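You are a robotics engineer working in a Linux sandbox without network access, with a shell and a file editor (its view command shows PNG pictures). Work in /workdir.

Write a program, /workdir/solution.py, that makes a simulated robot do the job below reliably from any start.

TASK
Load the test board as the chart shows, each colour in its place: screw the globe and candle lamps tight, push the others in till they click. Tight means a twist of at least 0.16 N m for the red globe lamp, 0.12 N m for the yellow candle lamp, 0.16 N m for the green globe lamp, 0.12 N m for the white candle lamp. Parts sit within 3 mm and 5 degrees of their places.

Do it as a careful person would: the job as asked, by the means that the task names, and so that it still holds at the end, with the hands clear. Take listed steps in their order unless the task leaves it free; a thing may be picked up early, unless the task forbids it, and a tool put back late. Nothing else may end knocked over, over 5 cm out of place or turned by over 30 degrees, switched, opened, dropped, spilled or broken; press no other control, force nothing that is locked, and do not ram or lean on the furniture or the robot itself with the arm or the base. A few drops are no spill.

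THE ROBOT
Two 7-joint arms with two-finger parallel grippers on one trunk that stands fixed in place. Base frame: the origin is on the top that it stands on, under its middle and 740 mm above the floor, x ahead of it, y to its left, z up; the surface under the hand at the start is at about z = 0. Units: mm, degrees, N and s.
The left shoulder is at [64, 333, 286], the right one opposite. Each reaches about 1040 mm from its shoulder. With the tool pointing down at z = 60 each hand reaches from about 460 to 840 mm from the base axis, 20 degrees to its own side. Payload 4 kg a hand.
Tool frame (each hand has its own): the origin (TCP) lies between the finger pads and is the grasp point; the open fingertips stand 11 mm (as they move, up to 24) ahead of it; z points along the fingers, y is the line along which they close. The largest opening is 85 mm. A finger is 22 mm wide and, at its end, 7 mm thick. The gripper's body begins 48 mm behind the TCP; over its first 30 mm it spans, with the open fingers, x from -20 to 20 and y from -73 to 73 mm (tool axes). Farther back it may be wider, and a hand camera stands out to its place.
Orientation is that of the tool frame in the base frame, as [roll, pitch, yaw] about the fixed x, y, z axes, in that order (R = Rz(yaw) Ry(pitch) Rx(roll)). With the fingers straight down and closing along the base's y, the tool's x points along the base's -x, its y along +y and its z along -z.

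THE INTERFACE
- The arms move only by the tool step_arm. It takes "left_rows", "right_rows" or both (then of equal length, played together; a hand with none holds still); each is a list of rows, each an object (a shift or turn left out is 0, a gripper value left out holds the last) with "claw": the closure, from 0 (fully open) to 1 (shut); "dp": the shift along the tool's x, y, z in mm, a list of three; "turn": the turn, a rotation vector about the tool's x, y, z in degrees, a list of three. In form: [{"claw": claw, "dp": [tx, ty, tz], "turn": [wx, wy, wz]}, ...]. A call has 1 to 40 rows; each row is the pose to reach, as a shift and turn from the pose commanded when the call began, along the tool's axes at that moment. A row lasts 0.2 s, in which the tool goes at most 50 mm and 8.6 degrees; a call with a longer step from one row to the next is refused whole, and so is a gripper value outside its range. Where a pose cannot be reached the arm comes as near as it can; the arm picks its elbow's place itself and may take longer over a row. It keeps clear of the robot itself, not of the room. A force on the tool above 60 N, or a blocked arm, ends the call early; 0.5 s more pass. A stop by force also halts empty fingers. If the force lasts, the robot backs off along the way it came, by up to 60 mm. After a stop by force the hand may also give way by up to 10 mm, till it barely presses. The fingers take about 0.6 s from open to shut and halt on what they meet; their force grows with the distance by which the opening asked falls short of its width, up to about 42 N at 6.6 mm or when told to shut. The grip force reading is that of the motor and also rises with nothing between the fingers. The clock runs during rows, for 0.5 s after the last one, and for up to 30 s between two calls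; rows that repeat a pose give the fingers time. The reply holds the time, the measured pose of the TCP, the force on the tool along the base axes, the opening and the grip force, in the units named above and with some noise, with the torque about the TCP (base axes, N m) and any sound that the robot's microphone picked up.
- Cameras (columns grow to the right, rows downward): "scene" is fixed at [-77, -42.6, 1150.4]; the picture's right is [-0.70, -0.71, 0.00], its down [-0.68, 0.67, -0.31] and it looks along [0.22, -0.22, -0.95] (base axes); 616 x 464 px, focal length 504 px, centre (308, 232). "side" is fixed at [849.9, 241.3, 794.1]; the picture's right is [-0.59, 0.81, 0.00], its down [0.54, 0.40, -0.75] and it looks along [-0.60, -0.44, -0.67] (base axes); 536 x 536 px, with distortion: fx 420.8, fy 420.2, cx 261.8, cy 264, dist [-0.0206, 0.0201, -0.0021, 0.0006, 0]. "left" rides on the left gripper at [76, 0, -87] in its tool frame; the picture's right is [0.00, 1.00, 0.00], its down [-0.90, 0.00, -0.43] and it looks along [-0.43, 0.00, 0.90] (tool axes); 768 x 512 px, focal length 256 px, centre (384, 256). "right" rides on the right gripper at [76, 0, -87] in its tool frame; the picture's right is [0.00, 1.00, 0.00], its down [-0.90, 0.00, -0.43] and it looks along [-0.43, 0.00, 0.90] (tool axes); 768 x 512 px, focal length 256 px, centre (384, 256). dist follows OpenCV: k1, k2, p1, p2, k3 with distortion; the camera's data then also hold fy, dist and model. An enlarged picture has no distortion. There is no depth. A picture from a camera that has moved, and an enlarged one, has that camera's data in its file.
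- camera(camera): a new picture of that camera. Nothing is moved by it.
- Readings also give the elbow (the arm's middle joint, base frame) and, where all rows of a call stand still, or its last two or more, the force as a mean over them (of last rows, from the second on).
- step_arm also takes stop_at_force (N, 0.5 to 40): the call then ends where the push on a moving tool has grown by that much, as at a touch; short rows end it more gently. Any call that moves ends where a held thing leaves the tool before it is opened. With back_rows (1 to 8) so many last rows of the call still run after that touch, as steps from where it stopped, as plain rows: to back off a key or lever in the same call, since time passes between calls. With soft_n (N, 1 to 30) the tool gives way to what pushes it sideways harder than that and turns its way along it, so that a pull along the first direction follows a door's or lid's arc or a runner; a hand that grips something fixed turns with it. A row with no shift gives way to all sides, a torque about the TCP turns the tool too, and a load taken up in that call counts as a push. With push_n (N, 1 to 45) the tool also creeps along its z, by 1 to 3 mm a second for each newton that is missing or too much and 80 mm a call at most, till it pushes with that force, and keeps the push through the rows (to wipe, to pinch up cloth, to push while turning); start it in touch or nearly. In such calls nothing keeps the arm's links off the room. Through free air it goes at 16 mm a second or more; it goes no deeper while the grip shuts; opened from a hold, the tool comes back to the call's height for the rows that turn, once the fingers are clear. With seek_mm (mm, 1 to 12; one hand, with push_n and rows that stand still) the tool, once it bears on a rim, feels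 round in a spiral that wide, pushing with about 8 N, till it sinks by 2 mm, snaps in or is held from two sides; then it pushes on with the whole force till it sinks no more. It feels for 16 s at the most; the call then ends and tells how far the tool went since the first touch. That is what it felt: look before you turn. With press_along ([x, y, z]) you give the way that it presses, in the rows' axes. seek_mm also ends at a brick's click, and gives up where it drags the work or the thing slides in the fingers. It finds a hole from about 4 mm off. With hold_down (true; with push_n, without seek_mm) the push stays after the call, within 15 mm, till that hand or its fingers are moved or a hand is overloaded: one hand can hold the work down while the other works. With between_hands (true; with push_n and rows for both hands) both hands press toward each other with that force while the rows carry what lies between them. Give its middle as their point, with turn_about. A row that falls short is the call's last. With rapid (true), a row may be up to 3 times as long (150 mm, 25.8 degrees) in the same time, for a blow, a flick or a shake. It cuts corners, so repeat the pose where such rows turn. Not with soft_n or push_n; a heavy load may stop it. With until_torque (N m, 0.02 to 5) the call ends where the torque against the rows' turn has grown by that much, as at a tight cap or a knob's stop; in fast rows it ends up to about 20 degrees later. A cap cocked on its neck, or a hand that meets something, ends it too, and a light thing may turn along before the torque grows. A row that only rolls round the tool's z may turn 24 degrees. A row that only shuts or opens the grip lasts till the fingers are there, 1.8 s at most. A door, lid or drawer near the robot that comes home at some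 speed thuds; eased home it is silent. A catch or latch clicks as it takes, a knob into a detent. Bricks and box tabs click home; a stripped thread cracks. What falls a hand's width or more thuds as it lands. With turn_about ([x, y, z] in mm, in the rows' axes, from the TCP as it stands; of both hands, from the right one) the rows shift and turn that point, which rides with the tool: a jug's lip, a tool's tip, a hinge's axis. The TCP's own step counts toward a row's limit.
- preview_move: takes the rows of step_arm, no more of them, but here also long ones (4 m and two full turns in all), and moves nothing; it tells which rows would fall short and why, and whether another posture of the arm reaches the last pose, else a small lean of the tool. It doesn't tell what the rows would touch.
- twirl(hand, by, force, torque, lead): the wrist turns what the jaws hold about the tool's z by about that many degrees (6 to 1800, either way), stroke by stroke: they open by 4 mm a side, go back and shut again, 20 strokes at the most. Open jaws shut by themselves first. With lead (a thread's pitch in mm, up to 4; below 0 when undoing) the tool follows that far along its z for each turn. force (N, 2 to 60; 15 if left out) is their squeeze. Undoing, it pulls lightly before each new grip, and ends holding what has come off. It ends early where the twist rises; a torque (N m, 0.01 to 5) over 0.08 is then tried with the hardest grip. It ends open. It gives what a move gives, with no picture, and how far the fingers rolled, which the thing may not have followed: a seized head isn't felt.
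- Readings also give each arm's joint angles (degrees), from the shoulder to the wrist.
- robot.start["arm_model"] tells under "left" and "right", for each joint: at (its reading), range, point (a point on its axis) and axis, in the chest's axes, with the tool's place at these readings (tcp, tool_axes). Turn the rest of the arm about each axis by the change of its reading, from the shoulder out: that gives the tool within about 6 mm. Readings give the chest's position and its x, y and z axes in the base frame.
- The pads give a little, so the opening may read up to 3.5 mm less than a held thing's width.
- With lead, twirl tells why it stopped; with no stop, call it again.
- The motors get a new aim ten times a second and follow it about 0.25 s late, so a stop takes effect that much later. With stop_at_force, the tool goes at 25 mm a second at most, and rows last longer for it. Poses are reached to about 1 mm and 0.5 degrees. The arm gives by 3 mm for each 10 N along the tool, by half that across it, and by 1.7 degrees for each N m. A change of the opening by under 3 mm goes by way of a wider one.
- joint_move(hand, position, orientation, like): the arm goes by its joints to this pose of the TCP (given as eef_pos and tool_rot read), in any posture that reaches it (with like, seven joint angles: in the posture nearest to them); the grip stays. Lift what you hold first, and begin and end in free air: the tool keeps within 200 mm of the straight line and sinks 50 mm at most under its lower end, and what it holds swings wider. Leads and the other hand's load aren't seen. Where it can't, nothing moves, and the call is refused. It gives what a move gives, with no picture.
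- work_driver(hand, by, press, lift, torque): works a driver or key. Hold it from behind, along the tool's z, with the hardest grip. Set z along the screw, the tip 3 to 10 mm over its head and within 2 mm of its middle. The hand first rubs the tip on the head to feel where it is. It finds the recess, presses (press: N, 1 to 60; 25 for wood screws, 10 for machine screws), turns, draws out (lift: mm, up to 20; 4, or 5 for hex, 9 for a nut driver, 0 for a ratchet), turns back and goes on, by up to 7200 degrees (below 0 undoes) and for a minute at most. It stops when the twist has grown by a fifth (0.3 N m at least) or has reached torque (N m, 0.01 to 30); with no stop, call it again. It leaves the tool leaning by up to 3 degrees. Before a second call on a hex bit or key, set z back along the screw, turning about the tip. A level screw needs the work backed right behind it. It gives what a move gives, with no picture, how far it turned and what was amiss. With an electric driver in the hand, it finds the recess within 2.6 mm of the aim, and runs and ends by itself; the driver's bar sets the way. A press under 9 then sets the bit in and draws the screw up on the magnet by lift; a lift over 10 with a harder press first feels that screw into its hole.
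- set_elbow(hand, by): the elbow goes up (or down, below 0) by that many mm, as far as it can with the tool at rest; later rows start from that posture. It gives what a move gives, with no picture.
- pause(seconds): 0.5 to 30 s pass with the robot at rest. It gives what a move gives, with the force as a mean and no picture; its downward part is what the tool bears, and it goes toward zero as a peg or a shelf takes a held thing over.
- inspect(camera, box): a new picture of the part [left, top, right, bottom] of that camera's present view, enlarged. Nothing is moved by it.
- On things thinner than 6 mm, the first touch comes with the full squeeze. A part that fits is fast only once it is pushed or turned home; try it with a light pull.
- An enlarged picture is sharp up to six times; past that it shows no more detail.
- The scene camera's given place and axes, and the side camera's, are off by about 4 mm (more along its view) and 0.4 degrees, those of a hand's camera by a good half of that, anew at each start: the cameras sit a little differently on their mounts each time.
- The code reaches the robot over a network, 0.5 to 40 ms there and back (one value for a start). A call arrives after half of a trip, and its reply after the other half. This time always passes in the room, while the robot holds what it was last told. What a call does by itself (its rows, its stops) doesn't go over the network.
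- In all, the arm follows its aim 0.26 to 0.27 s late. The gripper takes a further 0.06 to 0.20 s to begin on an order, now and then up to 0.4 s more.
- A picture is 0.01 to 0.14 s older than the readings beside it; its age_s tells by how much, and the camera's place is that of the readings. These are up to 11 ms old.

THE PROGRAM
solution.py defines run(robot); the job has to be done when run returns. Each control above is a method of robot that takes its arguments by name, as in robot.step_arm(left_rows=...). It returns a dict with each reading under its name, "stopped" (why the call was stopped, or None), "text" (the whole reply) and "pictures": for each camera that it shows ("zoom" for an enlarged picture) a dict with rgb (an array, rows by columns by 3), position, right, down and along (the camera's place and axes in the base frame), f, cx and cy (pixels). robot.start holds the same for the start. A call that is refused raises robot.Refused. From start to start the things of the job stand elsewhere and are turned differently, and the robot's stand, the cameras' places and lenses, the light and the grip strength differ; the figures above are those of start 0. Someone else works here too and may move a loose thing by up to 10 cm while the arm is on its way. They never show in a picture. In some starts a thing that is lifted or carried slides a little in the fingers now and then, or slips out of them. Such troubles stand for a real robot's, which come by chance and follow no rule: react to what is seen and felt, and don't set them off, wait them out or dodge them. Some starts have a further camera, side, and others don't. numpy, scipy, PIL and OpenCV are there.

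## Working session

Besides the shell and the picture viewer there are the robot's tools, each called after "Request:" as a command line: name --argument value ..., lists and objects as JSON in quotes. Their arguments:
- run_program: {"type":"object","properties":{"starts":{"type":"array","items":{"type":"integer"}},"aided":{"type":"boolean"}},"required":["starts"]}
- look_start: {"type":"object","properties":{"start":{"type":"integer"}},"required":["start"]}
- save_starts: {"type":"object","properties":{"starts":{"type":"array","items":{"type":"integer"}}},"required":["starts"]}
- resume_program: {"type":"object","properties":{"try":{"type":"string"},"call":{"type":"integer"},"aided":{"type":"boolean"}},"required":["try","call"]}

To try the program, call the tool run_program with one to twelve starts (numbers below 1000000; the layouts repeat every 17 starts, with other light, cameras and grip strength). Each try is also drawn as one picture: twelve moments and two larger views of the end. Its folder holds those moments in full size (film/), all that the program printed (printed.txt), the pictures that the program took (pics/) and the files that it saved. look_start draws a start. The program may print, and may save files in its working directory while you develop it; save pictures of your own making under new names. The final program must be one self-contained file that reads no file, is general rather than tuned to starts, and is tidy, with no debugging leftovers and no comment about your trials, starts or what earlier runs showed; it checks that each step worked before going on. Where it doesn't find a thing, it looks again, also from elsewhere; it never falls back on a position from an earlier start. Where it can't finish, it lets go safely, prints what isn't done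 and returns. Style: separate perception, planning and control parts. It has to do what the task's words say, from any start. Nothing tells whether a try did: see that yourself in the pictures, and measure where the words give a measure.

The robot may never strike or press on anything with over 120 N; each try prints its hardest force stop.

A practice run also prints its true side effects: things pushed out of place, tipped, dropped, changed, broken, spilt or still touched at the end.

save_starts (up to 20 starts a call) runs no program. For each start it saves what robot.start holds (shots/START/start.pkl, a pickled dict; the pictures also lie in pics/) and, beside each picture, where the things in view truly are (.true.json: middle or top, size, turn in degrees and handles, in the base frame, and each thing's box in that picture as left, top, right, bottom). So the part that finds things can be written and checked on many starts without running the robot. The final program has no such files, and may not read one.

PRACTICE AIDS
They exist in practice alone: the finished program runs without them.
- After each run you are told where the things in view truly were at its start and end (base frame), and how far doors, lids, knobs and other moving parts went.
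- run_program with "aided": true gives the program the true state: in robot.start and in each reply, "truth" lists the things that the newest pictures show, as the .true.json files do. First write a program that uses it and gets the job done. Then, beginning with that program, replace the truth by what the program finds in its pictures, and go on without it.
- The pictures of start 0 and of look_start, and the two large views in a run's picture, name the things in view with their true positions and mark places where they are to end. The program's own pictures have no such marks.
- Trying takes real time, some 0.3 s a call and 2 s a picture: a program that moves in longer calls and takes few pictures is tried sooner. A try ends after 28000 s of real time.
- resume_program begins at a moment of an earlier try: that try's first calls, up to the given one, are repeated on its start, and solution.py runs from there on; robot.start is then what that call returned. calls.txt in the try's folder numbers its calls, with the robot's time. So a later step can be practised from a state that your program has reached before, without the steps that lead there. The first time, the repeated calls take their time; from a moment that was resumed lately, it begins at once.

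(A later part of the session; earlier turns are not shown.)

```bash
cd /workdir && cat src/74_loader.py src/78_run.py dev/tail_log.py dev/job.py dev/cl.sh
```

```text
@dataclass(eq=False)
class Load:
    """A lamp in a hand."""
    hand: Hand
    lamp: Lamp
    hold: Hold
    held: np.ndarray        # the lamp's pose in the tool's frame
    origin: np.ndarray      # where it was picked up

    @property
    def pose(self):
        return self.hand.tool @ self.held

    def tool_for(self, T):
        return T @ inverse(self.held)


class Loader:
    """Puts lamps into their sockets."""

    def __init__(self, cell, scout):
        self.cell, self.scout, self.world, self.eyes = cell, scout, cell.world, cell.eyes
        self.load = None

    def install(self, lamp):
        """Does what is left to do for a lamp. A setback may leave it anywhere on the way."""
        if not lamp.threaded:
            self.bring(lamp)
        if lamp.threaded:
            self.screw_home(lamp)

    def bring(self, lamp):
        """Takes a lamp to its socket, or to a place from which it can be taken there."""
        seat = self.world.seat(lamp)
        ends = [lamp.pose[:3, 3], seat[:3, 3]]
        hand = self.cell.nearest_hand(ends)
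        views = self.scout.examine(hand, lamp)
        routers = {side: Router(self.world, model, [], [lamp], lamp.socket) for side, model in self.cell.models.items()}
        planner = TransferPlanner(lamp.kind, lamp.pose, routers, {side: h.state for side, h in self.cell.hands.items()})
        targets = socket_targets(self.world, lamp)
        transfer = planner.best(targets, [hand.side], limit=4.0) or planner.best(targets)
        if not transfer:
            raise Setback(f"no way was found to move the {lamp}")
        self.pick(self.cell.engage(transfer.side, ends), lamp, transfer.grip, views)
        self.carry(transfer.target, lamp.socket)
        if lamp.kind.lead:
            self.start_thread(transfer.target)
        else:
            self.plug_in(transfer.target)

    def go(self, hand, router, goal, load=None, opening=None):
        route = router.route(hand.state, goal, load)
        if not route:
            raise Setback("no clear way was found")
        hand.travel(route[0], opening)

    def pick(self, hand, lamp, grip, views):
        """Comes down on a lamp, measuring it again on the way, closes the jaws on it and lifts it."""
        self.go(hand, self.cell.router(hand), above_lamp(lamp.kind, lamp.pose, grip), opening=grip.opening)
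        views.append(self.eyes.zoom(hand.side, lamp.points))
        self.scout.measure(lamp, views)
        hand.settle(above_lamp(lamp.kind, lamp.pose, grip), within=1.5, tries=1)
        if hand.feel_to(lamp.pose @ grip.tool):
            raise Setback(f"the hand met something on its way to the {lamp}")
        views.append(self.eyes.zoom(hand.side, lamp.points))
        self.scout.measure(lamp, views)
        hand.settle(lamp.pose @ grip.tool, within=0.8, tries=2)
        held = inverse(hand.tool) @ lamp.pose
        hand.set_opening(0)
        self.load = Load(hand, lamp, grip.hold, held_between_pads(held, grip), lamp.pose)
        self.check_grip()
        if hand.feel_to(way_out(hand.tool, LIFT), force=12):
            self.check_grip()
            raise Setback(f"the {lamp} did not come free")
        self.look_at_load()

    def check_grip(self):
        if not self.load.hand.holds(self.load.hold.width):
            raise Setback(f"the {self.load.lamp} is not in the fingers as it should be")

    def look_at_load(self):
        """Measures how the lamp sits in the fingers."""
        load = self.load
        self.check_grip()
        view = self.eyes.zoom(load.hand.side, place(load.pose, load.lamp.kind.corners))
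        quality, held = measure_held(self.world, load.lamp, view, load.held)
        if quality > 0.2:
            load.held = held

    def carry(self, target, socket=None):
        load = self.load
        router = self.cell.router(load.hand, [load.lamp], socket)
        self.go(load.hand, router, raised(load.tool_for(target), HOVER), place(load.held, load.lamp.kind.skin))

    def enter(self, target):
        """Lowers the held lamp toward a pose in its socket until it touches; returns how far above that pose it stops."""
        load = self.load
        self.look_at_load()
        goal = load.tool_for(target)
        above = raised(goal, load.lamp.kind.socket_top - target[2, 3] + 5)
        load.hand.move_to(above)
        load.hand.settle(above)
        load.hand.feel_to(raised(goal, -6), step=2.5)
        self.check_grip()
        return load.pose[2, 3] - target[2, 3]

    def plug_in(self, target):
        """Pushes the held lamp in until it clicks. If it stays on the rim, it feels for the opening, turned a little."""
        hand, lamp = self.load.hand, self.load.lamp
        for yaw in (0, 0, 8, -8, 16, -16):
            hand.sounds = ""
            if self.enter(target @ turn(UP * yaw)) > 3.5 and "snap" not in hand.sounds:
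                hand.press_down(PRESS_FORCE, seek_mm=3)
            else:
                hand.press_down(PRESS_FORCE)
            if "snap" in hand.sounds:
                self.let_go(target)
                self.confirm(hand, lamp)
                return
            hand.move_to(raised(self.load.tool_for(target), HOVER))
        raise Setback(f"the {lamp} did not click in")

    def start_thread(self, target):
        """Sets the held lamp into its socket and turns it so that its thread takes."""
        hand, lamp = self.load.hand, self.load.lamp
        if self.enter(target) > 5:
            hand.press_down(8, seek_mm=4)
        if self.load.pose[2, 3] - target[2, 3] > 5:
            hand.move_to(raised(self.load.tool_for(target), HOVER))
            raise Setback(f"the {lamp} did not go into its socket")
        path = plan_catch(self.cell.router(hand, [lamp], lamp.socket), hand.state, target, lamp.kind.lead)
        if path:
            hand.play(hand.rows(path), until_torque=0.15)
        lamp.threaded = True
        self.let_go(raised(target, -lamp.kind.lead * len(path) / 60), rise=False)

    def screw_home(self, lamp):
        """Turns a lamp whose thread has taken, stroke by stroke, until it is tight."""
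        hand, kind = self.cell.hands[self.cell.active], lamp.kind
        width, router = kind.holds[0].width, self.cell.router(hand, [lamp], lamp.socket)
        if angle_between(hand.tool[:3, 2], -UP) > 8 or norm(hand.tool[:3, 3] - place(lamp.pose, kind.heart)) > 30:
            hand = self.reach_round(lamp)
        snug = False
        for _ in range(9):
            hand.settle(screwing_pose(hand.model, lamp, hand.model.roll(hand.tool)), within=1.5, tries=1)
            back = roll_room(router, hand.state, -1)
            hand.roll_by(-back)
            hand.settle(screwing_pose(hand.model, lamp, hand.model.roll(hand.tool)), within=0.8, tries=2)
            hand.set_opening(0)
            if not hand.holds(width):
                lamp.lose()
                raise Setback(f"the {lamp} is not in its socket")
            start = hand.model.roll(hand.tool)
            end, twist = start + roll_room(router, hand.state, 1), 0.0
            while twist < 2 * kind.tight and (left := end - hand.model.roll(hand.tool)) > 4:
                if snug:
                    twist = hand.twist_further(3.5)
                    snug = twist > 0.07
                else:
                    snug = hand.roll_by(left, kind.lead, until_torque=0.1) is not None
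            sunk = kind.lead * (hand.model.roll(hand.tool) - start) / 360
            lamp.pose = raised(lamp.pose, -min(sunk, lamp.pose[2, 3] - SEAT_HEIGHT))
            hand.set_opening(width + RELEASE_GAP)
            if twist >= 2 * kind.tight:
                lamp.pose = self.world.seat(lamp)
                self.rise(hand)
                self.confirm(hand, lamp)
                return
        lamp.lose()
        raise Setback(f"the {lamp} did not get tight")

    def reach_round(self, lamp):
        """Puts the open jaws of a hand round a lamp in its socket, from straight above."""
        self.rise(self.cell.hands[self.cell.active])
        hand = self.cell.nearest_hand([lamp.pose[:3, 3]])
        goal = screwing_pose(hand.model, lamp, -90)
        self.go(hand, self.cell.router(hand), raised(goal, 70), opening=lamp.kind.holds[0].width + 22)
        if not is_home(self.world, lamp, self.eyes.zoom(hand.side, lamp.points)):
            lamp.lose()
            raise Setback(f"the {lamp} does not stand upright in its socket")
        if hand.feel_to(goal):
            raise Setback(f"the hand met something on its way to the {lamp}")
        return hand

    def let_go(self, T, rise=True):
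        """Opens the jaws on the held lamp, which is now in a pose."""
        load, self.load = self.load, None
        load.lamp.pose = T
        load.hand.set_opening(load.hold.width + RELEASE_GAP)
        if rise:
            self.rise(load.hand)

    def rise(self, hand):
        """Takes the fingers straight up until they are above all lamps, or as far as the arm can go."""
        hand.travel(plan_rise(hand.model, hand.state))

    def confirm(self, hand, lamp):
        lamp.done = is_home(self.world, lamp, self.eyes.zoom(hand.side, lamp.points))
        if not lamp.done:
            lamp.lose()
            raise Setback(f"the {lamp} is not home in its socket")

    def set_down(self, target):
        """Lowers the held lamp onto the bench and lets go of it."""
        self.carry(target)
        self.look_at_load()
        goal = self.load.tool_for(target)
        self.load.hand.move_to(raised(goal, 8))
        self.load.hand.feel_to(raised(goal, -4), force=2.5, step=1.5)
        self.let_go(target)

    def free_hands(self):
        """After a setback: puts down what is held, and takes the hands up."""
        load = self.load
        if load and load.hand.opening > 3:
            try:
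                self.set_down(load.origin)
            except Setback:
                load.hand.feel_to(raised(load.hand.tool, -150))
        if self.load:
            self.load = None
            load.lamp.lose(load.hand.tool[:3, 3])
            load.hand.set_opening(load.hold.width + RELEASE_GAP)
        for hand in self.cell.hands.values():
            self.rise(hand)


MOST_TRIES = 6


def next_lamp(cell):
    """The lamp to work on: threads before plugs, and first those that lie, while the board has most room."""
    def rank(lamp):
        if lamp.pose is None:
            return lamp.tries > 2, -1
        side = likely_side(cell.models, [lamp.pose[:3, 3], cell.world.seat(lamp)[:3, 3]], cell.active)
        return lamp.tries > 2, not lamp.kind.lead, not lamp.threaded, stands(lamp.pose), side != cell.active

    return min((lamp for lamp in cell.world.lamps if not lamp.done and lamp.tries < MOST_TRIES), key=rank, default=None)


def load_board(cell):
    scout = Scout(cell)
    loader = Loader(cell, scout)
    scout.survey()
    while lamp := next_lamp(cell):
        try:
            if lamp.pose is None:
                scout.find_again(lamp)
            else:
                loader.install(lamp)
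        except Setback as setback:
            print(f"{lamp}: {setback}")
            lamp.tries += 1
            loader.free_hands()


def run(robot):
    cell = Cell(robot)
    try:
        load_board(cell)
    except Setback as setback:
        print(f"Stopped: {setback}.")
    left = [str(lamp) for lamp in cell.world.lamps if not lamp.done]
    print("Not done: " + ", ".join(left) + "." if left else "All lamps are in their sockets.")


# ---- development logging (not part of the final program) ----
import pickle, time, traceback
np.set_printoptions(precision=1, suppress=True, linewidth=200)
_out = open('dev.txt', 'w', buffering=1); _print = print; _S = dict(n=0, t=0, truth={}, tag='', log=[], cell=None)
def dev(*a): _out.write(f"[{_S['n']} {_S['t']:.0f}s] " + ' '.join(str(x) for x in a) + '\n')
def print(*a): dev('PRINT', *a); _print(*a)
class _Proxy:
    def __init__(s, r): s.r = r; s.start = r.start; s.Refused = r.Refused; s.last = dict(r.start); s.truth(r.start)
    def truth(s, o):
        for t in o.get('truth', []):
            if t['name'].endswith('lamp'): _S['truth'][t['name'].split()[0]] = dict(t, n=_S['n'])
    def __getattr__(s, name):
        def f(**k):
            try: o = getattr(s.r, name)(**k)
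            except s.r.Refused as e: dev('REFUSED', name, e); raise
            _S['n'] += 1; _S['t'] = o.get('t', _S['t']); s.last.update(o); s.truth(o)
            odd = {a: str(b)[:200] for a, b in o.items() if not a.startswith(('left_', 'right_', 'chest', 'truth', 'pictures', 'text', 'stopped')) and a not in ('t', 'taken') and 'allow a turn' not in a and 'times; it has' not in a}
            opts = {a: (np.round(b, 2) if not isinstance(b, str) else b) for a, b in k.items() if not a.endswith('rows')}
            side = 'left' if 'left_rows' in k else 'right' if 'right_rows' in k else None
            if side and (opts or odd or o['stopped'] or 'claw' in k[side + '_rows'][0]):
                dev('   ', side[0], len(k[side + '_rows']), opts, 'p', o[side + '_eef_pos'], 'w', o[side + '_width'], 'F', o[side + '_contact_force'], 'Tz', o[side + '_torque'][2], (o['stopped'] or '')[11:80], {a[:24]: b for a, b in odd.items()} or '')
            elif odd: dev('   ', name, odd)
            if o.get('pictures') and name in ('camera', 'inspect'):
                key, p = list(o['pictures'].items())[0]; c = _S['cell']
                _S['log'].append(dict(n=_S['n'], key=key, cam=k['camera'], box=k.get('box'), tag=_S['tag'], pic={a: b for a, b in p.items() if a != 'rgb'},
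                    state={a: b for a, b in s.last.items() if a not in ('pictures', 'arm_model', 'text')}, lamps={l.colour: l.pose for l in c.world.lamps},
                    held=_S.get('loader') and _S['loader'].load and (_S['loader'].load.lamp.colour, _S['loader'].load.held, _S['loader'].load.hold.width)))
            return o
        return f
def _err(lamp, T):
    t = _S['truth'].get(lamp.colour)
    if T is None: return 'None'
    s = f"tip {T[:3, 3]} tilt {angle_between(T[:3, 2], UP):.1f} yaw {heading(T[:3, 0]):.1f}"
    if t:
        c = lamp.kind.corners; s += f" ERR({_S['n'] - t['n']}) {place(T, (c.min(0) + c.max(0)) / 2) - t['centre']} tilt {t.get('tilt')} dyaw {wrap(heading(T[:3, 0]) - t['yaw'], 180):.1f}"
    return s
def _wrap(owner, name, after=None, tag=False):
    g = owner if isinstance(owner, dict) else None; f = g[name] if g else getattr(owner, name)
    def w(*a, **k):
        old = _S['tag']; t = time.process_time()
        if tag: _S['tag'] = name + ''.join(':' + x.colour for x in a if isinstance(x, Lamp)); dev('>>', _S['tag'])
        try: r = f(*a, **k)
        finally: _S['tag'] = old
        if after and (m := after(r, *a, **k)): dev('  ', name, m, f'cpu {time.process_time() - t:.1f}')
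        return r
    g.__setitem__(name, w) if g else setattr(owner, name, w)
_G = globals()
for _c, _names in ((Scout, 'survey overview board_views read_chart find_again examine'), (Loader, 'pick carry plug_in start_thread screw_home reach_round confirm set_down free_hands')):
    for _n in _names.split(): _wrap(_c, _n, tag=True)
_wrap(Cell, '__init__', lambda r, s, robot: _S.update(cell=s)); _wrap(Loader, '__init__', lambda r, s, *a: _S.update(loader=s))
_wrap(_G, 'calibrate', lambda r, w, v: f"{w.board[:2, 3]} {heading(w.board[:3, 0]):.2f} " + ' '.join(f'{k}{o.correction[:3, 3]}{turn_vector(o.correction)}' for k, o in _S['cell'].eyes.optics.items()))
_wrap(LampSearch, 'find', lambda r, s, *a: f"{s.lamp.colour} {r[0]:.2f} {_err(s.lamp, r[1])}")
_wrap(_G, 'measure_lamp', lambda r, w, l, v, *a, **k: f"{l.colour} {len(v)} q {r[0]:.2f} {_err(l, r[1])}")
_wrap(_G, 'measure_held', lambda r, w, l, v, h, *a, **k: f"{l.colour} q {r[0]:.2f} d {r[1][:3, 3] - h[:3, 3]} {turn_vector(r[1] @ inverse(h))} {_err(l, v.tool @ r[1])}")
_wrap(_G, 'is_home', lambda r, w, l, v, *a, **k: f"{l.colour} {r} {_err(l, l.pose)}")
_wrap(_G, 'presence', lambda r, w, l, v: r is not None and r < 0.3 and f"{l.colour} {r:.2f} {_err(l, l.pose)}")
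_wrap(TransferPlanner, 'best', lambda r, *a, **k: r and f"{r.side} lean {r.grip.lean:.0f} w {r.grip.hold.width} open {r.grip.opening} at {r.grip.tool[:3, 3]} cost {r.cost:.1f}" or 'None')
_wrap(Hand, 'twist_further', lambda r, *a: f'{r:.2f}')
_wrap(Loader, 'enter', lambda r, *a, **k: f'{r:.1f}')
_run = run
def run(robot):
    try: _run(_Proxy(robot))
    except Exception: dev(traceback.format_exc()); _print(traceback.format_exc()[-600:])
    finally:
        w = _S['cell'].world; dev('END cpu', round(time.process_time()))
        pickle.dump(dict(log=_S['log'], start={k: v for k, v in robot.start.items() if k != 'pictures'}, world=(w.board, w.chart, w.crate, w.carriers), sockets={l.colour: l.socket for l in w.lamps},
                         optics={k: vars(o) for k, o in _S['cell'].eyes.optics.items()}), open('job.pkl', 'wb'))
from data import *
from sol import *
import sol, os
np.set_printoptions(precision=1,suppress=True,linewidth=200)
class J:
    def __init__(s,run):
        s.dir=f'/workdir/runs/{run}'; s.D=D=pickle.load(open(s.dir+'/job.pkl','rb')); s.log=D['log']; s.by={l['n']:l for l in s.log}
        s.M={k:ArmModel(D['start'],k) for k in SIDES}; s.w=w=World([s.M[k].column for k in SIDES]); w.board,w.chart,w.crate,w.carriers=D['world']
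        s.op={k:Optics(**{'mount':HAND_CAMERA if k!='scene' else camera_pose([l for l in s.log if l['cam']=='scene'][0]['pic']),**v}) for k,v in D['optics'].items()}; s.L={l.colour:l for l in w.lamps}
        for l,f in zip(s.log,[f for f in sorted(glob.glob(s.dir+'/pics/*.png'),key=lambda f:int(os.path.basename(f).split('_')[0])) if '/000_' not in f]): l['file']=f
        for l in w.lamps: l.socket=D['sockets'][l.colour]
    def rgb(s,l): return cv2.imread(l['file'])[:,:,::-1].copy()
    def view(s,n):
        l=s.by[n]; st=l['state']; c=l['cam']; arms=[]
        for k in SIDES:
            so=s.M[k].solids(np.array(st[k+'_joint angles'])); arms+=so if k!=c else so[:2]
        v=View(dict(l['pic'],rgb=s.rgb(l)),s.op[c],arms,*((tool_of(st,c),min(st[c+'_width'],85)) if c!='scene' else ())); v.n=n; v.cam=c; v.l=l
        if c!='scene': v.reading=tool_of(st,c)
        return v
    def at(s,n):
        for l in s.w.lamps: l.pose=s.by[n]['lamps'][l.colour]
    def truth(s,n,col):
        for t in s.by[n]['state'].get('truth',[]):
            if t['name'].startswith(col) and t['name'].endswith('lamp'): return t
    def true_pose(s,n,col):
        t=s.truth(n,col); k=s.L[col].kind
        return t and flat_pose(*t['centre'][:2],t['yaw'],t['foot_top_z'][0])
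def crop_on(v,lamp,T,draw=True,size=384,edges=None,pad=8):
    px=v.project(place(T,lamp.kind.corners)); c=(px.min(0)+px.max(0))/2; k=size/(np.ptp(px,axis=0).max()+2*pad/v.pixel_size(T[:3,3]))
    M=np.array([[k,0,size/2-k*c[0]],[0,k,size/2-k*c[1]]]); a=cv2.warpAffine(v.rgb,M,(size,size),flags=cv2.INTER_CUBIC)
    if draw:
        for pc in lamp.kind.pieces:
            h=cv2.convexHull((((v.project(place(T,pc.corners))-c)*k+size/2)*16).astype(np.int32)); cv2.polylines(a,[h],True,(255,0,255),1,cv2.LINE_AA,4)
    if edges:
        for p,w in zip(edges.found,edges.strength):
            q=((p-c)*k+size/2).round().astype(int); cv2.circle(a,tuple(map(int,q)),1,(255,255,0) if w>.3 else (255,0,0),-1)
    return a
#!/bin/bash
# compact log
sed -E -e "s/,? ?\"(left|right) joints allow a turn about the tool's z of\": '[^']*'//" -e "s/the force on the tool changed.*got/FORCE/; s/the force on the tool changed[^{]*/FORCE /; s/the torque grew[^{]*/TORQUE /; s/ cpu [0-9.]+$//; s/stopped in row/row/; s/ \((left|right) hand\)//; s/np.float64//g; s/  +/ /g" "$1" | grep -v "camera {'taken\|times; it has" | grep -Ev "^\[[0-9]+ [0-9]+s\] [lr] [0-9]+ \{\} p .* \{\}$"
```

```bash
cd /workdir && cp -r src bak/src_0150 && dev/cl.sh runs/010_start0/dev.txt | cut -c1-210 | head -230
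```

```text
[0 0s] >> survey
[5 2s] >> overview
[17 23s] >> board_views
[31 53s] calibrate [ 286.9 -249.3] 0.08 left[-0. -1.4 2. ][-0.1 0.3 0.1] right[1.2 0.2 1.7][ 0.1 -0.3 -0.3] scene[ 0.7 0.5 -1.7][-0. 0.3 -0.2]
[31 53s] >> read_chart
[31 53s] find blue 0.81 tip [ 403.7 -423.4 0.5] tilt 0.0 yaw 92.3 ERR(0) [-0.3 0.6 -0. ] tilt 0 dyaw -39.7
[31 53s] find green 0.68 tip [397.7 203.4 2.2] tilt 3.9 yaw 111.3 ERR(0) [-0.7 -0.7 2.1] tilt 0 dyaw 58.3
[31 53s] find orange 0.96 tip [152. 66.3 0.1] tilt 0.0 yaw -71.8 ERR(0) [-0. -0.7 -0.4] tilt 0 dyaw 4.2
[31 53s] find pink 0.65 tip [212.9 152.9 2.7] tilt 0.0 yaw 66.5 ERR(0) [100.9 783.9 2.7] tilt 0 dyaw -35.5
[31 53s] find purple 0.02 tip [ 482. -637.8 57. ] tilt 144.5 yaw 119.0 ERR(0) [ 277.8 -806.2 4.4] tilt 0 dyaw 64.0
[31 53s] find red 0.84 tip [ 322. -503. 6.2] tilt 0.0 yaw 43.6 ERR(0) [-0. 2. 0.2] tilt 0 dyaw -24.4
[31 53s] find teal 0.33 tip [ 486.4 -651.9 -0.7] tilt 0.8 yaw -108.9 ERR(0) [ 0.6 0.4 -1.2] tilt 0 dyaw -0.9
[31 53s] find yellow 0.86 tip [144.4 -47.4 3.7] tilt 0.0 yaw 64.5 ERR(0) [-0.6 -0.4 3.7] tilt 0 dyaw -41.5
[31 53s] find black 0.61 tip [427.1 81.1 0.5] tilt 0.0 yaw 97.2 ERR(0) [ 0.1 1.1 -0. ] tilt 0 dyaw -0.8
[31 53s] find white 0.86 tip [ 416. -311.8 1.8] tilt 0.0 yaw 26.7 ERR(0) [-0. 1.2 1.8] tilt 0 dyaw 75.7
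[31 53s] >> find_again:purple
[31 53s] >> overview
[33 88s] set_elbow {'right hand out of reach, approached as far as the arm can': 'row 1'}
[51 114s] find purple 0.00 None
[51 114s] PRINT purple capsule lamp: the purple capsule lamp was not found
[51 114s] >> free_hands
[51 114s] >> find_again:purple
[51 114s] >> overview
[56 127s] r 21 {} p [87.3, -321.8, 340.0] w 85.2 F [-0.1, 0.3, 0.2] Tz -0.03 {'right hand out of reach, approached as far as the arm can': "row 20 (row 20: the arm would meet the robot's body; short by 11.0 mm 
[56 127s] PRINT purple capsule lamp: the arm fell short of a pose
[56 127s] >> free_hands
[56 127s] >> find_again:purple
[56 127s] >> overview
[57 128s] set_elbow {'right hand out of reach, approached as far as the arm can': 'row 1'}
[58 129s] r 7 {} p [90.7, -322.4, 339.8] w 85.2 F [0.6, -0.2, -1.1] Tz -0.02 {'right hand out of reach, approached as far as the arm can': "row 1 (row 1: the arm would meet the robot's body; short by 29.0 mm an
[58 129s] PRINT purple capsule lamp: the arm fell short of a pose
[58 129s] >> free_hands
[59 130s] set_elbow {'right hand out of reach, approached as far as the arm can': 'row 1'}
[59 130s] >> examine:red
[60 131s] r 13 {} p [90.6, -322.4, 339.8] w 85.2 F [0.4, 0.0, -0.9] Tz 0.03 {'right hand out of reach, approached as far as the arm can': "row 1 (row 1: the arm would meet the robot's body; short by 29.0 mm and
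[60 131s] PRINT red globe lamp: the arm fell short of a pose
[60 131s] >> free_hands
[61 131s] set_elbow {'right hand out of reach, approached as far as the arm can': 'row 1'}
[61 131s] >> examine:red
[62 132s] r 13 {} p [90.6, -322.4, 339.8] w 85.2 F [0.0, -0.1, -0.9] Tz 0.0 {'right hand out of reach, approached as far as the arm can': "row 1 (row 1: the arm would meet the robot's body; short by 29.0 mm and
[62 132s] PRINT red globe lamp: the arm fell short of a pose
[62 132s] >> free_hands
[63 133s] set_elbow {'right hand out of reach, approached as far as the arm can': 'row 1'}
[63 133s] >> examine:red
[64 134s] r 13 {} p [90.6, -322.4, 339.8] w 85.2 F [0.7, 0.0, -0.4] Tz 0.0 {'right hand out of reach, approached as far as the arm can': "row 1 (row 1: the arm would meet the robot's body; short by 29.0 mm and 
[64 134s] PRINT red globe lamp: the arm fell short of a pose
[64 134s] >> free_hands
[66 137s] set_elbow {'right hand out of reach, approached as far as the arm can': 'row 1'}
[66 137s] >> examine:green
[68 142s] presence pink 0.03 tip [212.9 152.9 2.7] tilt 0.0 yaw 66.5 ERR(0) [100.9 783.9 2.7] tilt 0 dyaw -35.5
[69 142s] measure_lamp green 1 q 0.21 tip [398.1 204.2 -1.7] tilt 3.9 yaw 89.9 ERR(0) [ 0.9 0.1 -1.8] tilt 0 dyaw 36.9
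[69 142s] PRINT green globe lamp: the green globe lamp could not be measured
[69 142s] >> free_hands
[69 142s] >> find_again:green
[69 142s] >> overview
[71 147s] set_elbow {'left hand out of reach, approached as far as the arm can': 'row 1'}
[77 154s] find green 0.57 tip [397.4 206.6 -0.3] tilt 0.0 yaw -106.5 ERR(0) [-0.6 -0.4 -0.3] tilt 0 dyaw 20.5
[78 159s] >> examine:green
[78 159s] measure_lamp green 0 q 0.00 tip [397.4 206.6 -0.3] tilt 0.0 yaw -106.5 ERR(0) [-0.6 -0.4 -0.3] tilt 0 dyaw 20.5
[78 159s] PRINT green globe lamp: the green globe lamp could not be measured
[78 159s] >> free_hands
[78 159s] >> find_again:green
[78 159s] >> overview
[87 175s] find green 0.51 tip [397. 207.3 -0.8] tilt 0.0 yaw -116.2 ERR(0) [-1. 0.3 -0.8] tilt 0 dyaw 10.8
[88 181s] >> examine:green
[91 184s] measure_lamp green 1 q 0.27 tip [397.9 209.1 -1.8] tilt 0.0 yaw -103.6 ERR(0) [-0.1 2.1 -1.8] tilt 0 dyaw 23.4
[91 184s] best right lean 0 w 48.5 open 70.5 at [ 0. 0. 70.7] cost 0.2
[92 186s] >> pick:green
[94 188s] measure_lamp green 2 q 0.25 tip [397.5 208.4 -0.9] tilt 0.0 yaw -84.8 ERR(0) [-0.5 1.4 -0.9] tilt 0 dyaw 42.2
[94 188s] PRINT green globe lamp: the green globe lamp could not be measured
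[94 188s] >> free_hands
[95 189s] >> examine:yellow
[98 191s] measure_lamp yellow 1 q 0.63 tip [144. -44.7 3.8] tilt 0.0 yaw 47.8 ERR(0) [-1. 2.3 3.8] tilt 0 dyaw -58.2
[98 191s] best right lean 0 w 34.5 open 56.5 at [-0. -0. 60.3] cost 0.2
[98 191s] >> pick:yellow
[100 193s] measure_lamp yellow 2 q 0.62 tip [144.1 -45.9 2.1] tilt 0.0 yaw 42.7 ERR(0) [-0.9 1.1 2.1] tilt 0 dyaw -63.3
[102 198s] r 18 {'stop_at_force': (4.0)} p [143.5, -47.2, 61.7] w 57.3 F [1.0, -0.2, -0.6] Tz 0.03 {}
[103 198s] measure_lamp yellow 3 q 0.50 tip [144. -46.1 1.6] tilt 0.0 yaw 35.1 ERR(0) [-1. 0.9 1.6] tilt 0 dyaw -70.9
[107 204s] r 6 {'stop_at_force': np.int64(12)} p [145.2, -47.1, 83.6] w 34.3 F [-0.4, -0.5, 0.1] Tz 0.02 {}
[108 204s] measure_held yellow q 0.72 d [-0.2 0.7 1. ] [-0.4 -0.3 -0.1] tip [144.5 -45.6 21.2] tilt 0.4 yaw 35.2 ERR(0) [-0.7 1.1 0.2] tilt 0 dyaw -70.8
[108 204s] >> carry
[109 206s] >> start_thread
[110 206s] measure_held yellow q 0.64 d [-1. -0. 0.1] [ 0.1 -0.6 -0.1] tip [ 325.9 -207.7 74.5] tilt 0.4 yaw 0.0 ERR(0) [0.6 0.5 0.4] tilt 0 dyaw -62.0
[112 209s] r 10 {'stop_at_force': (4.0)} p [325.5, -208.4, 99.4] w 34.3 F [0.6, -0.8, 0.1] Tz 0.08 row 9: FORCE {}
[112 209s] enter 1.7
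[113 213s] r 15 {'until_torque': (0.15)} p [324.7, -208.3, 98.6] w 34.3 F [4.7, -2.8, -1.4] Tz 0.03 {}
[114 215s] >> screw_home:yellow
[119 225s] r 19 {'until_torque': (0.1)} p [324.3, -208.8, 94.0] w 34.5 F [-0.4, -4.8, 0.6] Tz -0.01 {}
[125 237s] r 17 {'until_torque': (0.1)} p [324.7, -208.4, 92.7] w 34.2 F [-0.7, -2.4, 2.3] Tz 0.03 {}
[129 248s] r 18 {'until_torque': (0.1)} p [324.6, -208.4, 90.6] w 34.4 F [-2.2, -5.5, 0.0] Tz 0.02 {}
[133 260s] r 17 {'until_torque': (0.1)} p [325.2, -208.9, 88.6] w 34.4 F [0.5, -1.0, 0.6] Tz -0.14 row 15: TORQUE {}
[134 261s] twist_further 0.14
[135 262s] twist_further 0.21
[136 264s] twist_further 0.18
[137 265s] twist_further 0.19
[138 267s] twist_further 0.82
[140 269s] >> confirm:yellow
[141 269s] is_home yellow True tip [ 324.9 -207.3 28. ] tilt 0.0 yaw 90.1 ERR(0) [-0.1 0.7 -0. ] tilt 0 dyaw 28.1
[142 273s] set_elbow {'right hand out of reach, approached as far as the arm can': 'row 1'}
[142 273s] >> examine:white
[145 274s] measure_lamp white 1 q 0.48 tip [ 415.3 -312. 1.5] tilt 0.0 yaw 25.0 ERR(0) [-0.7 1. 1.5] tilt 0 dyaw 74.0
[145 274s] best right lean 0 w 34.5 open 56.5 at [-0. 0. 60.3] cost 0.2
[145 274s] >> pick:white
[148 282s] measure_lamp white 2 q 0.50 tip [ 416.3 -312.1 0.5] tilt 0.0 yaw 24.6 ERR(0) [0.3 0.9 0.5] tilt 0 dyaw 73.6
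[149 286s] r 18 {'stop_at_force': (4.0)} p [416.1, -312.7, 60.7] w 57.0 F [0.0, -0.3, -0.1] Tz 0.01 {}
[150 286s] measure_lamp white 3 q 0.47 tip [ 416.4 -312. 1. ] tilt 0.0 yaw 24.3 ERR(0) [0.4 1. 1. ] tilt 0 dyaw 73.3
[153 291s] r 6 {'stop_at_force': np.int64(12)} p [416.5, -312.4, 82.7] w 33.5 F [-0.4, 0.3, 0.1] Tz 0.02 {}
[154 291s] measure_held white q 0.57 d [ 1.3 -0.6 -1. ] [ 1.1 0.6 -0. ] tip [ 415.8 -311.2 22.1] tilt 1.1 yaw 24.3 ERR(0) [-0.3 2. 2.1] tilt 1 dyaw 74.3
[154 291s] >> carry
[155 294s] >> start_thread
[156 294s] measure_held white q 0.54 d [ 0.4 -0. -0.7] [ 0.1 -0.5 -0. ] tip [ 325. -373.7 76.8] tilt 0.2 yaw 15.1 ERR(0) [-0. 2.4 2.8] tilt 0 dyaw 74.1
[161 300s] r 10 {'stop_at_force': (4.0)} p [324.7, -376.9, 102.8] w 33.5 F [-0.1, 0.5, -0.5] Tz 0.0 row 7: FORCE {}
[161 300s] enter 7.5
[162 317s] r 4 {'push_n': np.int64(8), 'press_along': array([ 0., -0., 1.]), 'seek_mm': np.int64(4)} p [325.0, -375.8, 98.7] w 33.5 F [-12.0, 2.1, 10.8] Tz -0.03 {, 'the right tool went since the first touch': 
[163 320s] r 15 {'until_torque': (0.15)} p [325.3, -375.9, 98.1] w 33.5 F [-10.5, -0.2, 9.6] Tz 0.0 {}
[164 322s] >> screw_home:white
[169 331s] r 18 {'until_torque': (0.1)} p [324.2, -376.3, 94.0] w 33.7 F [-5.9, -5.6, 0.8] Tz 0.0 {}
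[173 342s] r 17 {'until_torque': (0.1)} p [324.3, -376.3, 92.7] w 34.5 F [-5.2, -4.2, -0.6] Tz 0.01 {}
[178 355s] r 17 {'until_torque': (0.1)} p [324.6, -376.2, 90.0] w 34.4 F [-2.3, -3.7, 3.3] Tz 0.04 {}
[182 367s] r 17 {'until_torque': (0.1)} p [324.5, -376.5, 88.1] w 34.6 F [-0.1, -1.5, 0.1] Tz -0.12 row 17: TORQUE {}
[183 368s] twist_further 0.11
[184 369s] twist_further 0.16
[185 371s] twist_further 0.21
[186 372s] twist_further 0.20
[187 373s] twist_further 0.83
[189 376s] >> confirm:white
[190 376s] is_home white True tip [ 325.1 -375.3 28. ] tilt 0.0 yaw 90.1 ERR(0) [ 0.1 0.7 -0. ] tilt 0 dyaw -30.9
[191 379s] set_elbow {'right hand out of reach, approached as far as the arm can': 'row 1'}
[191 379s] >> examine:blue
[197 387s] measure_lamp blue 2 q 0.29 tip [ 403.4 -423.7 -1.5] tilt 0.0 yaw 107.0 ERR(0) [-0.6 0.3 -2. ] tilt 0 dyaw -25.0
[197 387s] best right lean 12 w 48.3 open 70.3 at [ 0.4 -1.4 50.5] cost 0.5
[198 391s] set_elbow {'right hand out of reach, approached as far as the arm can': 'row 1'}
[198 391s] >> pick:blue
[201 397s] measure_lamp blue 3 q 0.34 tip [ 404. -423.1 -2.1] tilt 0.0 yaw 124.9 ERR(0) [-0. 0.9 -2.6] tilt 0 dyaw -7.1
[203 401s] r 9 {'stop_at_force': (4.0)} p [405.3, -422.1, 48.3] w 70.8 F [0.0, -0.9, -0.2] Tz 0.0 {}
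[204 401s] measure_lamp blue 4 q 0.33 tip [ 404.1 -423.4 -1.9] tilt 0.0 yaw 118.2 ERR(0) [ 0.1 0.6 -2.4] tilt 0 dyaw -13.8
[207 406s] r 6 {'stop_at_force': np.int64(12)} p [405.5, -422.9, 69.4] w 49.4 F [-0.2, 0.1, -1.0] Tz 0.0 {}
[208 406s] measure_held blue q 0.55 d [-1.9 -0.3 1.7] [ 0.7 -0. -0.4] tip [ 402. -424.6 16.7] tilt 0.8 yaw 118.0 ERR(0) [-1.8 -0.8 -3.8] tilt 1 dyaw -14.0
[208 406s] >> carry
[209 409s] >> plug_in
[210 409s] measure_held blue q 0.65 d [ 2. -0.1 -1.6] [0.2 1.3 0.1] tip [ 249.8 -218.4 67.4] tilt 1.3 yaw 90.2 ERR(0) [-0.7 0.4 -2.2] tilt 0 dyaw -13.8
[213 413s] r 11 {'stop_at_force': (4.0)} p [251.7, -218.7, 84.2] w 49.4 F [-0.7, -0.1, 1.3] Tz 0.0 row 9: FORCE {}
[213 413s] enter 5.5
[214 430s] r 4 {'push_n': (14.0), 'press_along': array([ 0.2, -0. , 1. ]), 'seek_mm': np.int64(3)} p [253.0, -218.6, 83.9] w 49.4 F [-7.2, 2.6, 9.4] Tz -0.04 {, 'the right tool went since the first touch': '[1.
[216 431s] measure_held blue q 0.68 d [ 0.2 0. -0.7] [-0.1 -0.1 0. ] tip [ 252.1 -218.9 66.2] tilt 0.5 yaw 90.1 ERR(0) [-0.2 1.1 -2.3] tilt 1 dyaw -13.9
[218 434s] r 11 {'stop_at_force': (4.0)} p [251.7, -218.6, 84.1] w 49.4 F [0.7, 0.2, 1.6] Tz -0.01 row 8: FORCE {}
[218 434s] enter 6.1
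[219 452s] r 4 {'push_n': (14.0), 'press_along': array([ 0.2, -0. , 1. ]), 'seek_mm': np.int64(3)} p [253.5, -219.9, 83.5] w 49.4 F [-2.9, 2.1, 4.9] Tz -0.01 {, 'the right tool went since the first touch': '[1.
[221 452s] measure_held blue q 0.65 d [-2.7 0. 0.8] [ 0. -2.9 0. ] tip [ 247. -220.4 65.8] tilt 2.5 yaw 90.2 ERR(0) [-1. 0.9 -2.7] tilt 3 dyaw -12.8
[226 458s] r 11 {'stop_at_force': (4.0)} p [251.2, -219.0, 84.4] w 49.4 F [-1.5, -1.2, 0.7] Tz 0.02 row 8: FORCE {}
[226 458s] enter 6.0
[227 476s] r 4 {'push_n': (14.0), 'press_along': array([ 0.2, -0. , 1. ]), 'seek_mm': np.int64(3)} p [249.9, -216.8, 84.5] w 49.4 F [-1.1, -2.2, 7.8] Tz -0.01 {, 'the right tool went since the first touch': '[-
[229 476s] measure_held blue q 0.69 d [-2.6 0.2 0.7] [-0. -3.2 0.4] tip [ 245.5 -218.7 64.2] tilt 3.1 yaw 90.8 ERR(0) [-1.3 0.6 -3.4] tilt 4 dyaw -13.2
[231 480s] r 11 {'stop_at_force': (4.0)} p [250.9, -219.2, 83.2] w 49.4 F [-0.3, -0.6, 0.9] Tz 0.01 row 9: FORCE {}
[231 480s] enter 4.3
[232 489s] r 4 {'push_n': (14.0), 'press_along': array([ 0.1, -0. , 1. ]), 'seek_mm': np.int64(3)} p [254.8, -219.9, 76.9] w 49.4 F [-0.8, 1.2, 1.0] Tz -0.04 row 4: it sank and bears again, or is held from two 
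[234 490s] measure_held blue q 0.81 d [-5.7 0.1 0.8] [-0.1 -7.1 -0. ] tip [ 242.2 -219.8 66.6] tilt 7.0 yaw 90.0 ERR(0) [-1.1 0. -4.1] tilt 8 dyaw -13.0
[237 495s] r 11 {'stop_at_force': (4.0)} p [250.2, -219.5, 84.8] w 49.4 F [0.4, 0.6, -0.2] Tz -0.02 row 9: FORCE {}
[237 495s] enter 5.2
[238 512s] r 4 {'push_n': (14.0), 'press_along': array([-0., -0., 1.]), 'seek_mm': np.int64(3)} p [248.3, -218.8, 84.4] w 49.4 F [6.2, -3.4, 6.1] Tz -0.02 {, 'the right tool went since the first touch': '[-1.6,
[240 513s] measure_held blue q 0.82 d [-3.4 -0. 0.5] [ 0.1 -4.1 0. ] tip [ 242.4 -218.8 64.6] tilt 4.8 yaw 91.2 ERR(0) [-1.7 -0.5 -4. ] tilt 5 dyaw -12.8
[245 518s] r 11 {'stop_at_force': (4.0)} p [243.0, -223.4, 91.9] w 49.4 F [0.1, -0.5, 1.1] Tz -0.02 row 5: FORCE {}
[245 518s] enter 11.7
[246 528s] r 4 {'push_n': (14.0), 'press_along': array([-0.1, -0. , 1. ]), 'seek_mm': np.int64(3)} p [248.7, -219.2, 78.7] w 49.4 F [2.9, 2.9, -1.6] Tz 0.06 {'right hand out of reach, approached as far as the a
[246 528s] PRINT blue spot lamp: the arm fell short of a pose
[246 528s] >> free_hands
[246 528s] >> set_down
[246 528s] >> carry
[248 532s] measure_held blue q 0.77 d [0.5 0.4 0.9] [-0.5 1.6 -0.2] tip [ 401.9 -425. 35.1] tilt 2.0 yaw 118.1 ERR(0) [-1.9 -1.3 -5.4] tilt 3 dyaw -11.9
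[250 535s] r 8 {'stop_at_force': (2.5)} p [405.4, -421.7, 48.8] w 49.4 F [-0.2, -0.5, -0.2] Tz 0.02 {}
[253 541s] set_elbow {'right hand out of reach, approached as far as the arm can': 'row 1'}
[253 541s] >> examine:blue
[255 543s] presence blue -0.73 tip [ 404.1 -423.4 -1.9] tilt 0.0 yaw 118.2 ERR(0) [11.1 13.6 8.6] tilt 58 dyaw -34.8
[255 543s] PRINT blue spot lamp: the blue spot lamp is no longer where it was
[255 543s] >> free_hands
[255 543s] >> find_again:blue
[255 543s] >> overview
[261 551s] find blue 0.71 tip [ 387.5 -416.6 1.9] tilt 53.9 yaw -110.2 ERR(0) [-7.9 1.5 2.7] tilt 58 dyaw -83.2
[261 551s] >> examine:blue
[266 561s] presence blue -0.17 tip [ 387.5 -416.6 1.9] tilt 53.9 yaw -110.2 ERR(0) [-7.9 1.5 2.7] tilt 58 dyaw -83.2
[267 561s] presence blue -0.28 tip [ 387.5 -416.6 1.9] tilt 53.9 yaw -110.2 ERR(0) [-7.9 1.5 2.7] tilt 58 dyaw -83.2
[267 561s] measure_lamp blue 2 q 0.43 tip [ 404.5 -419.3 2. ] tilt 57.2 yaw -23.5 ERR(0) [1.3 0.8 1.8] tilt 58 dyaw 3.5
[267 561s] best None
[267 561s] best right lean 45 w 48.3 open 70.3 at [12.1 12.1 50.7] cost 4.4
[267 561s] >> pick:blue
[269 566s] presence blue 0.04 tip [ 404.5 -419.3 2. ] tilt 57.2 yaw -23.5 ERR(0) [1.3 0.8 1.8] tilt 58 dyaw 3.5
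[269 566s] measure_lamp blue 3 q 0.44 tip [ 404.8 -419.1 2.1] tilt 57.9 yaw -22.9 ERR(0) [1.3 1. 1.6] tilt 58 dyaw 4.1
[271 570s] r 11 {'stop_at_force': (4.0)} p [393.9, -454.1, 42.3] w 70.8 F [-0.3, 0.3, -0.2] Tz -0.03 {}
[272 570s] presence blue 0.04 tip [ 404.8 -419.1 2.1] tilt 57.9 yaw -22.9 ERR(0) [1.3 1. 1.6] tilt 58 dyaw 4.1
[272 570s] measure_lamp blue 4 q 0.43 tip [ 404.9 -419. 2.1] tilt 58.2 yaw -23.2 ERR(0) [1.3 1. 1.5] tilt 58 dyaw 3.8
[274 574s] r 6 {'stop_at_force': np.int64(12)} p [399.7, -460.1, 60.5] w 49.1 F [0.1, 0.5, -0.5] Tz -0.02 {}
[275 574s] measure_held blue q 0.57 d [-2.3 0.3 2.8] [-0.2 -0.3 0.3] tip [ 408.6 -425.8 17.2] tilt 57.8 yaw -22.9 ERR(0) [ 0.2 0.3 -1.3] tilt 58 dyaw 4.1
[275 574s] >> carry
[276 579s] >> plug_in
[277 579s] measure_held blue q 0.58 d [ 0.5 -0.5 -1.2] [ 0.7 0.2 -0.3] tip [ 248.1 -217.7 67.5] tilt 0.8 yaw 89.6 ERR(0) [-1.6 2.6 -0. ] tilt 1 dyaw 3.6
[279 582s] r 11 {'stop_at_force': (4.0)} p [235.1, -206.6, 87.1] w 48.4 F [-0.3, 0.0, 0.2] Tz 0.0 row 7: FORCE {}
[279 582s] enter 8.6
[280 586s] r 4 {'push_n': (14.0), 'press_along': array([ 0.7, -0. , 0.7]), 'seek_mm': np.int64(3)} p [232.6, -203.8, 78.3] w 48.4 F [-1.0, -0.3, 0.6] Tz -0.01 row 4: it sank and bears again, or is held from two
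[282 589s] >> confirm:blue
[283 589s] is_home blue True tip [ 248.9 -219.4 28. ] tilt 0.0 yaw 90.1 ERR(0) [-0.1 0.6 -0.5] tilt 0 dyaw 1.1
[283 589s] >> examine:pink
[289 596s] presence pink 0.26 tip [212.9 152.9 2.7] tilt 0.0 yaw 66.5 ERR(0) [100.9 783.9 2.7] tilt 0 dyaw -35.5
[289 596s] measure_lamp pink 2 q 0.62 tip [212.7 154.8 0.7] tilt 0.0 yaw 52.4 ERR(0) [100.7 785.8 0.7] tilt 0 dyaw -49.6
[289 596s] best right lean 12 w 16.4 open 38.4 at [ 1.9 1.1 51.3] cost 0.5
[289 596s] >> pick:pink
[289 596s] PRINT pink capsule lamp: no clear way was found
[289 596s] >> free_hands
[289 596s] >> examine:pink
[295 605s] measure_lamp pink 2 q 0.66 tip [212.8 154.4 0.8] tilt 0.0 yaw 53.1 ERR(0) [100.8 785.4 0.8] tilt 0 dyaw -48.9
[295 605s] best right lean 12 w 16.4 open 38.4 at [ 1.9 1.1 51.3] cost 0.5
[296 610s] set_elbow {'right hand out of reach, approached as far as the arm can': 'row 1'}
[296 610s] >> pick:pink
[296 610s] PRINT pink capsule lamp: no clear way was found
[296 610s] >> free_hands
[297 612s] >> examine:pink
[303 617s] measure_lamp pink 2 q 0.64 tip [212.5 154.8 0.4] tilt 0.0 yaw 52.7 ERR(0) [100.5 785.8 0.4] tilt 0 dyaw -49.3
[303 617s] best right lean 12 w 16.4 open 38.4 at [ 1.9 1.1 51.3] cost 0.5
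[303 617s] >> pick:pink
[303 617s] PRINT pink capsule lamp: no clear way was found
[303 617s] >> free_hands
[305 621s] >> examine:black
[308 622s] measure_lamp black 1 q 0.73 tip [427. 81.2 -0.2] tilt 0.0 yaw 97.5 ERR(0) [ 0. 1.2 -0.7] tilt 0 dyaw -0.5
[308 622s] best right lean 0 w 12.4 open 34.4 at [ 0. 0. 88.7] cost 0.0
[309 624s] >> pick:black
[311 627s] measure_lamp black 2 q 0.54 tip [427.1 81.5 -0.6] tilt 0.0 yaw 97.6 ERR(0) [ 0.1 1.5 -1.1] tilt 0 dyaw -0.4
[313 632s] r 14 {'stop_at_force': (4.0)} p [427.0, 81.1, 87.5] w 33.9 F [0.3, -0.5, 0.1] Tz 0.01 {}
[314 632s] presence black 0.15 tip [427.1 81.5 -0.6] tilt 0.0 yaw 97.6 ERR(0) [ 0.1 1.5 -1.1] tilt 0 dyaw -0.4
[314 632s] measure_lamp black 3 q 0.49 tip [427.2 81.4 -0.5] tilt 0.0 yaw 97.6 ERR(0) [ 0.2 1.4 -1. ] tilt 0 dyaw -0.4
[317 636s] r 5 {'stop_at_force': np.int64(12)} p [427.7, 80.9, 109.1] w 11.8 F [0.6, -0.1, -0.1] Tz -0.01 {}
[318 636s] measure_held black q 0.52 d [ 2.1 -0.2 3.2] [ 0.5 4.6 -0.3] tip [427.2 83.2 16.5] tilt 4.6 yaw 97.9 ERR(0) [ 0.2 -0.7 -4.1] tilt 0 dyaw -0.1
```

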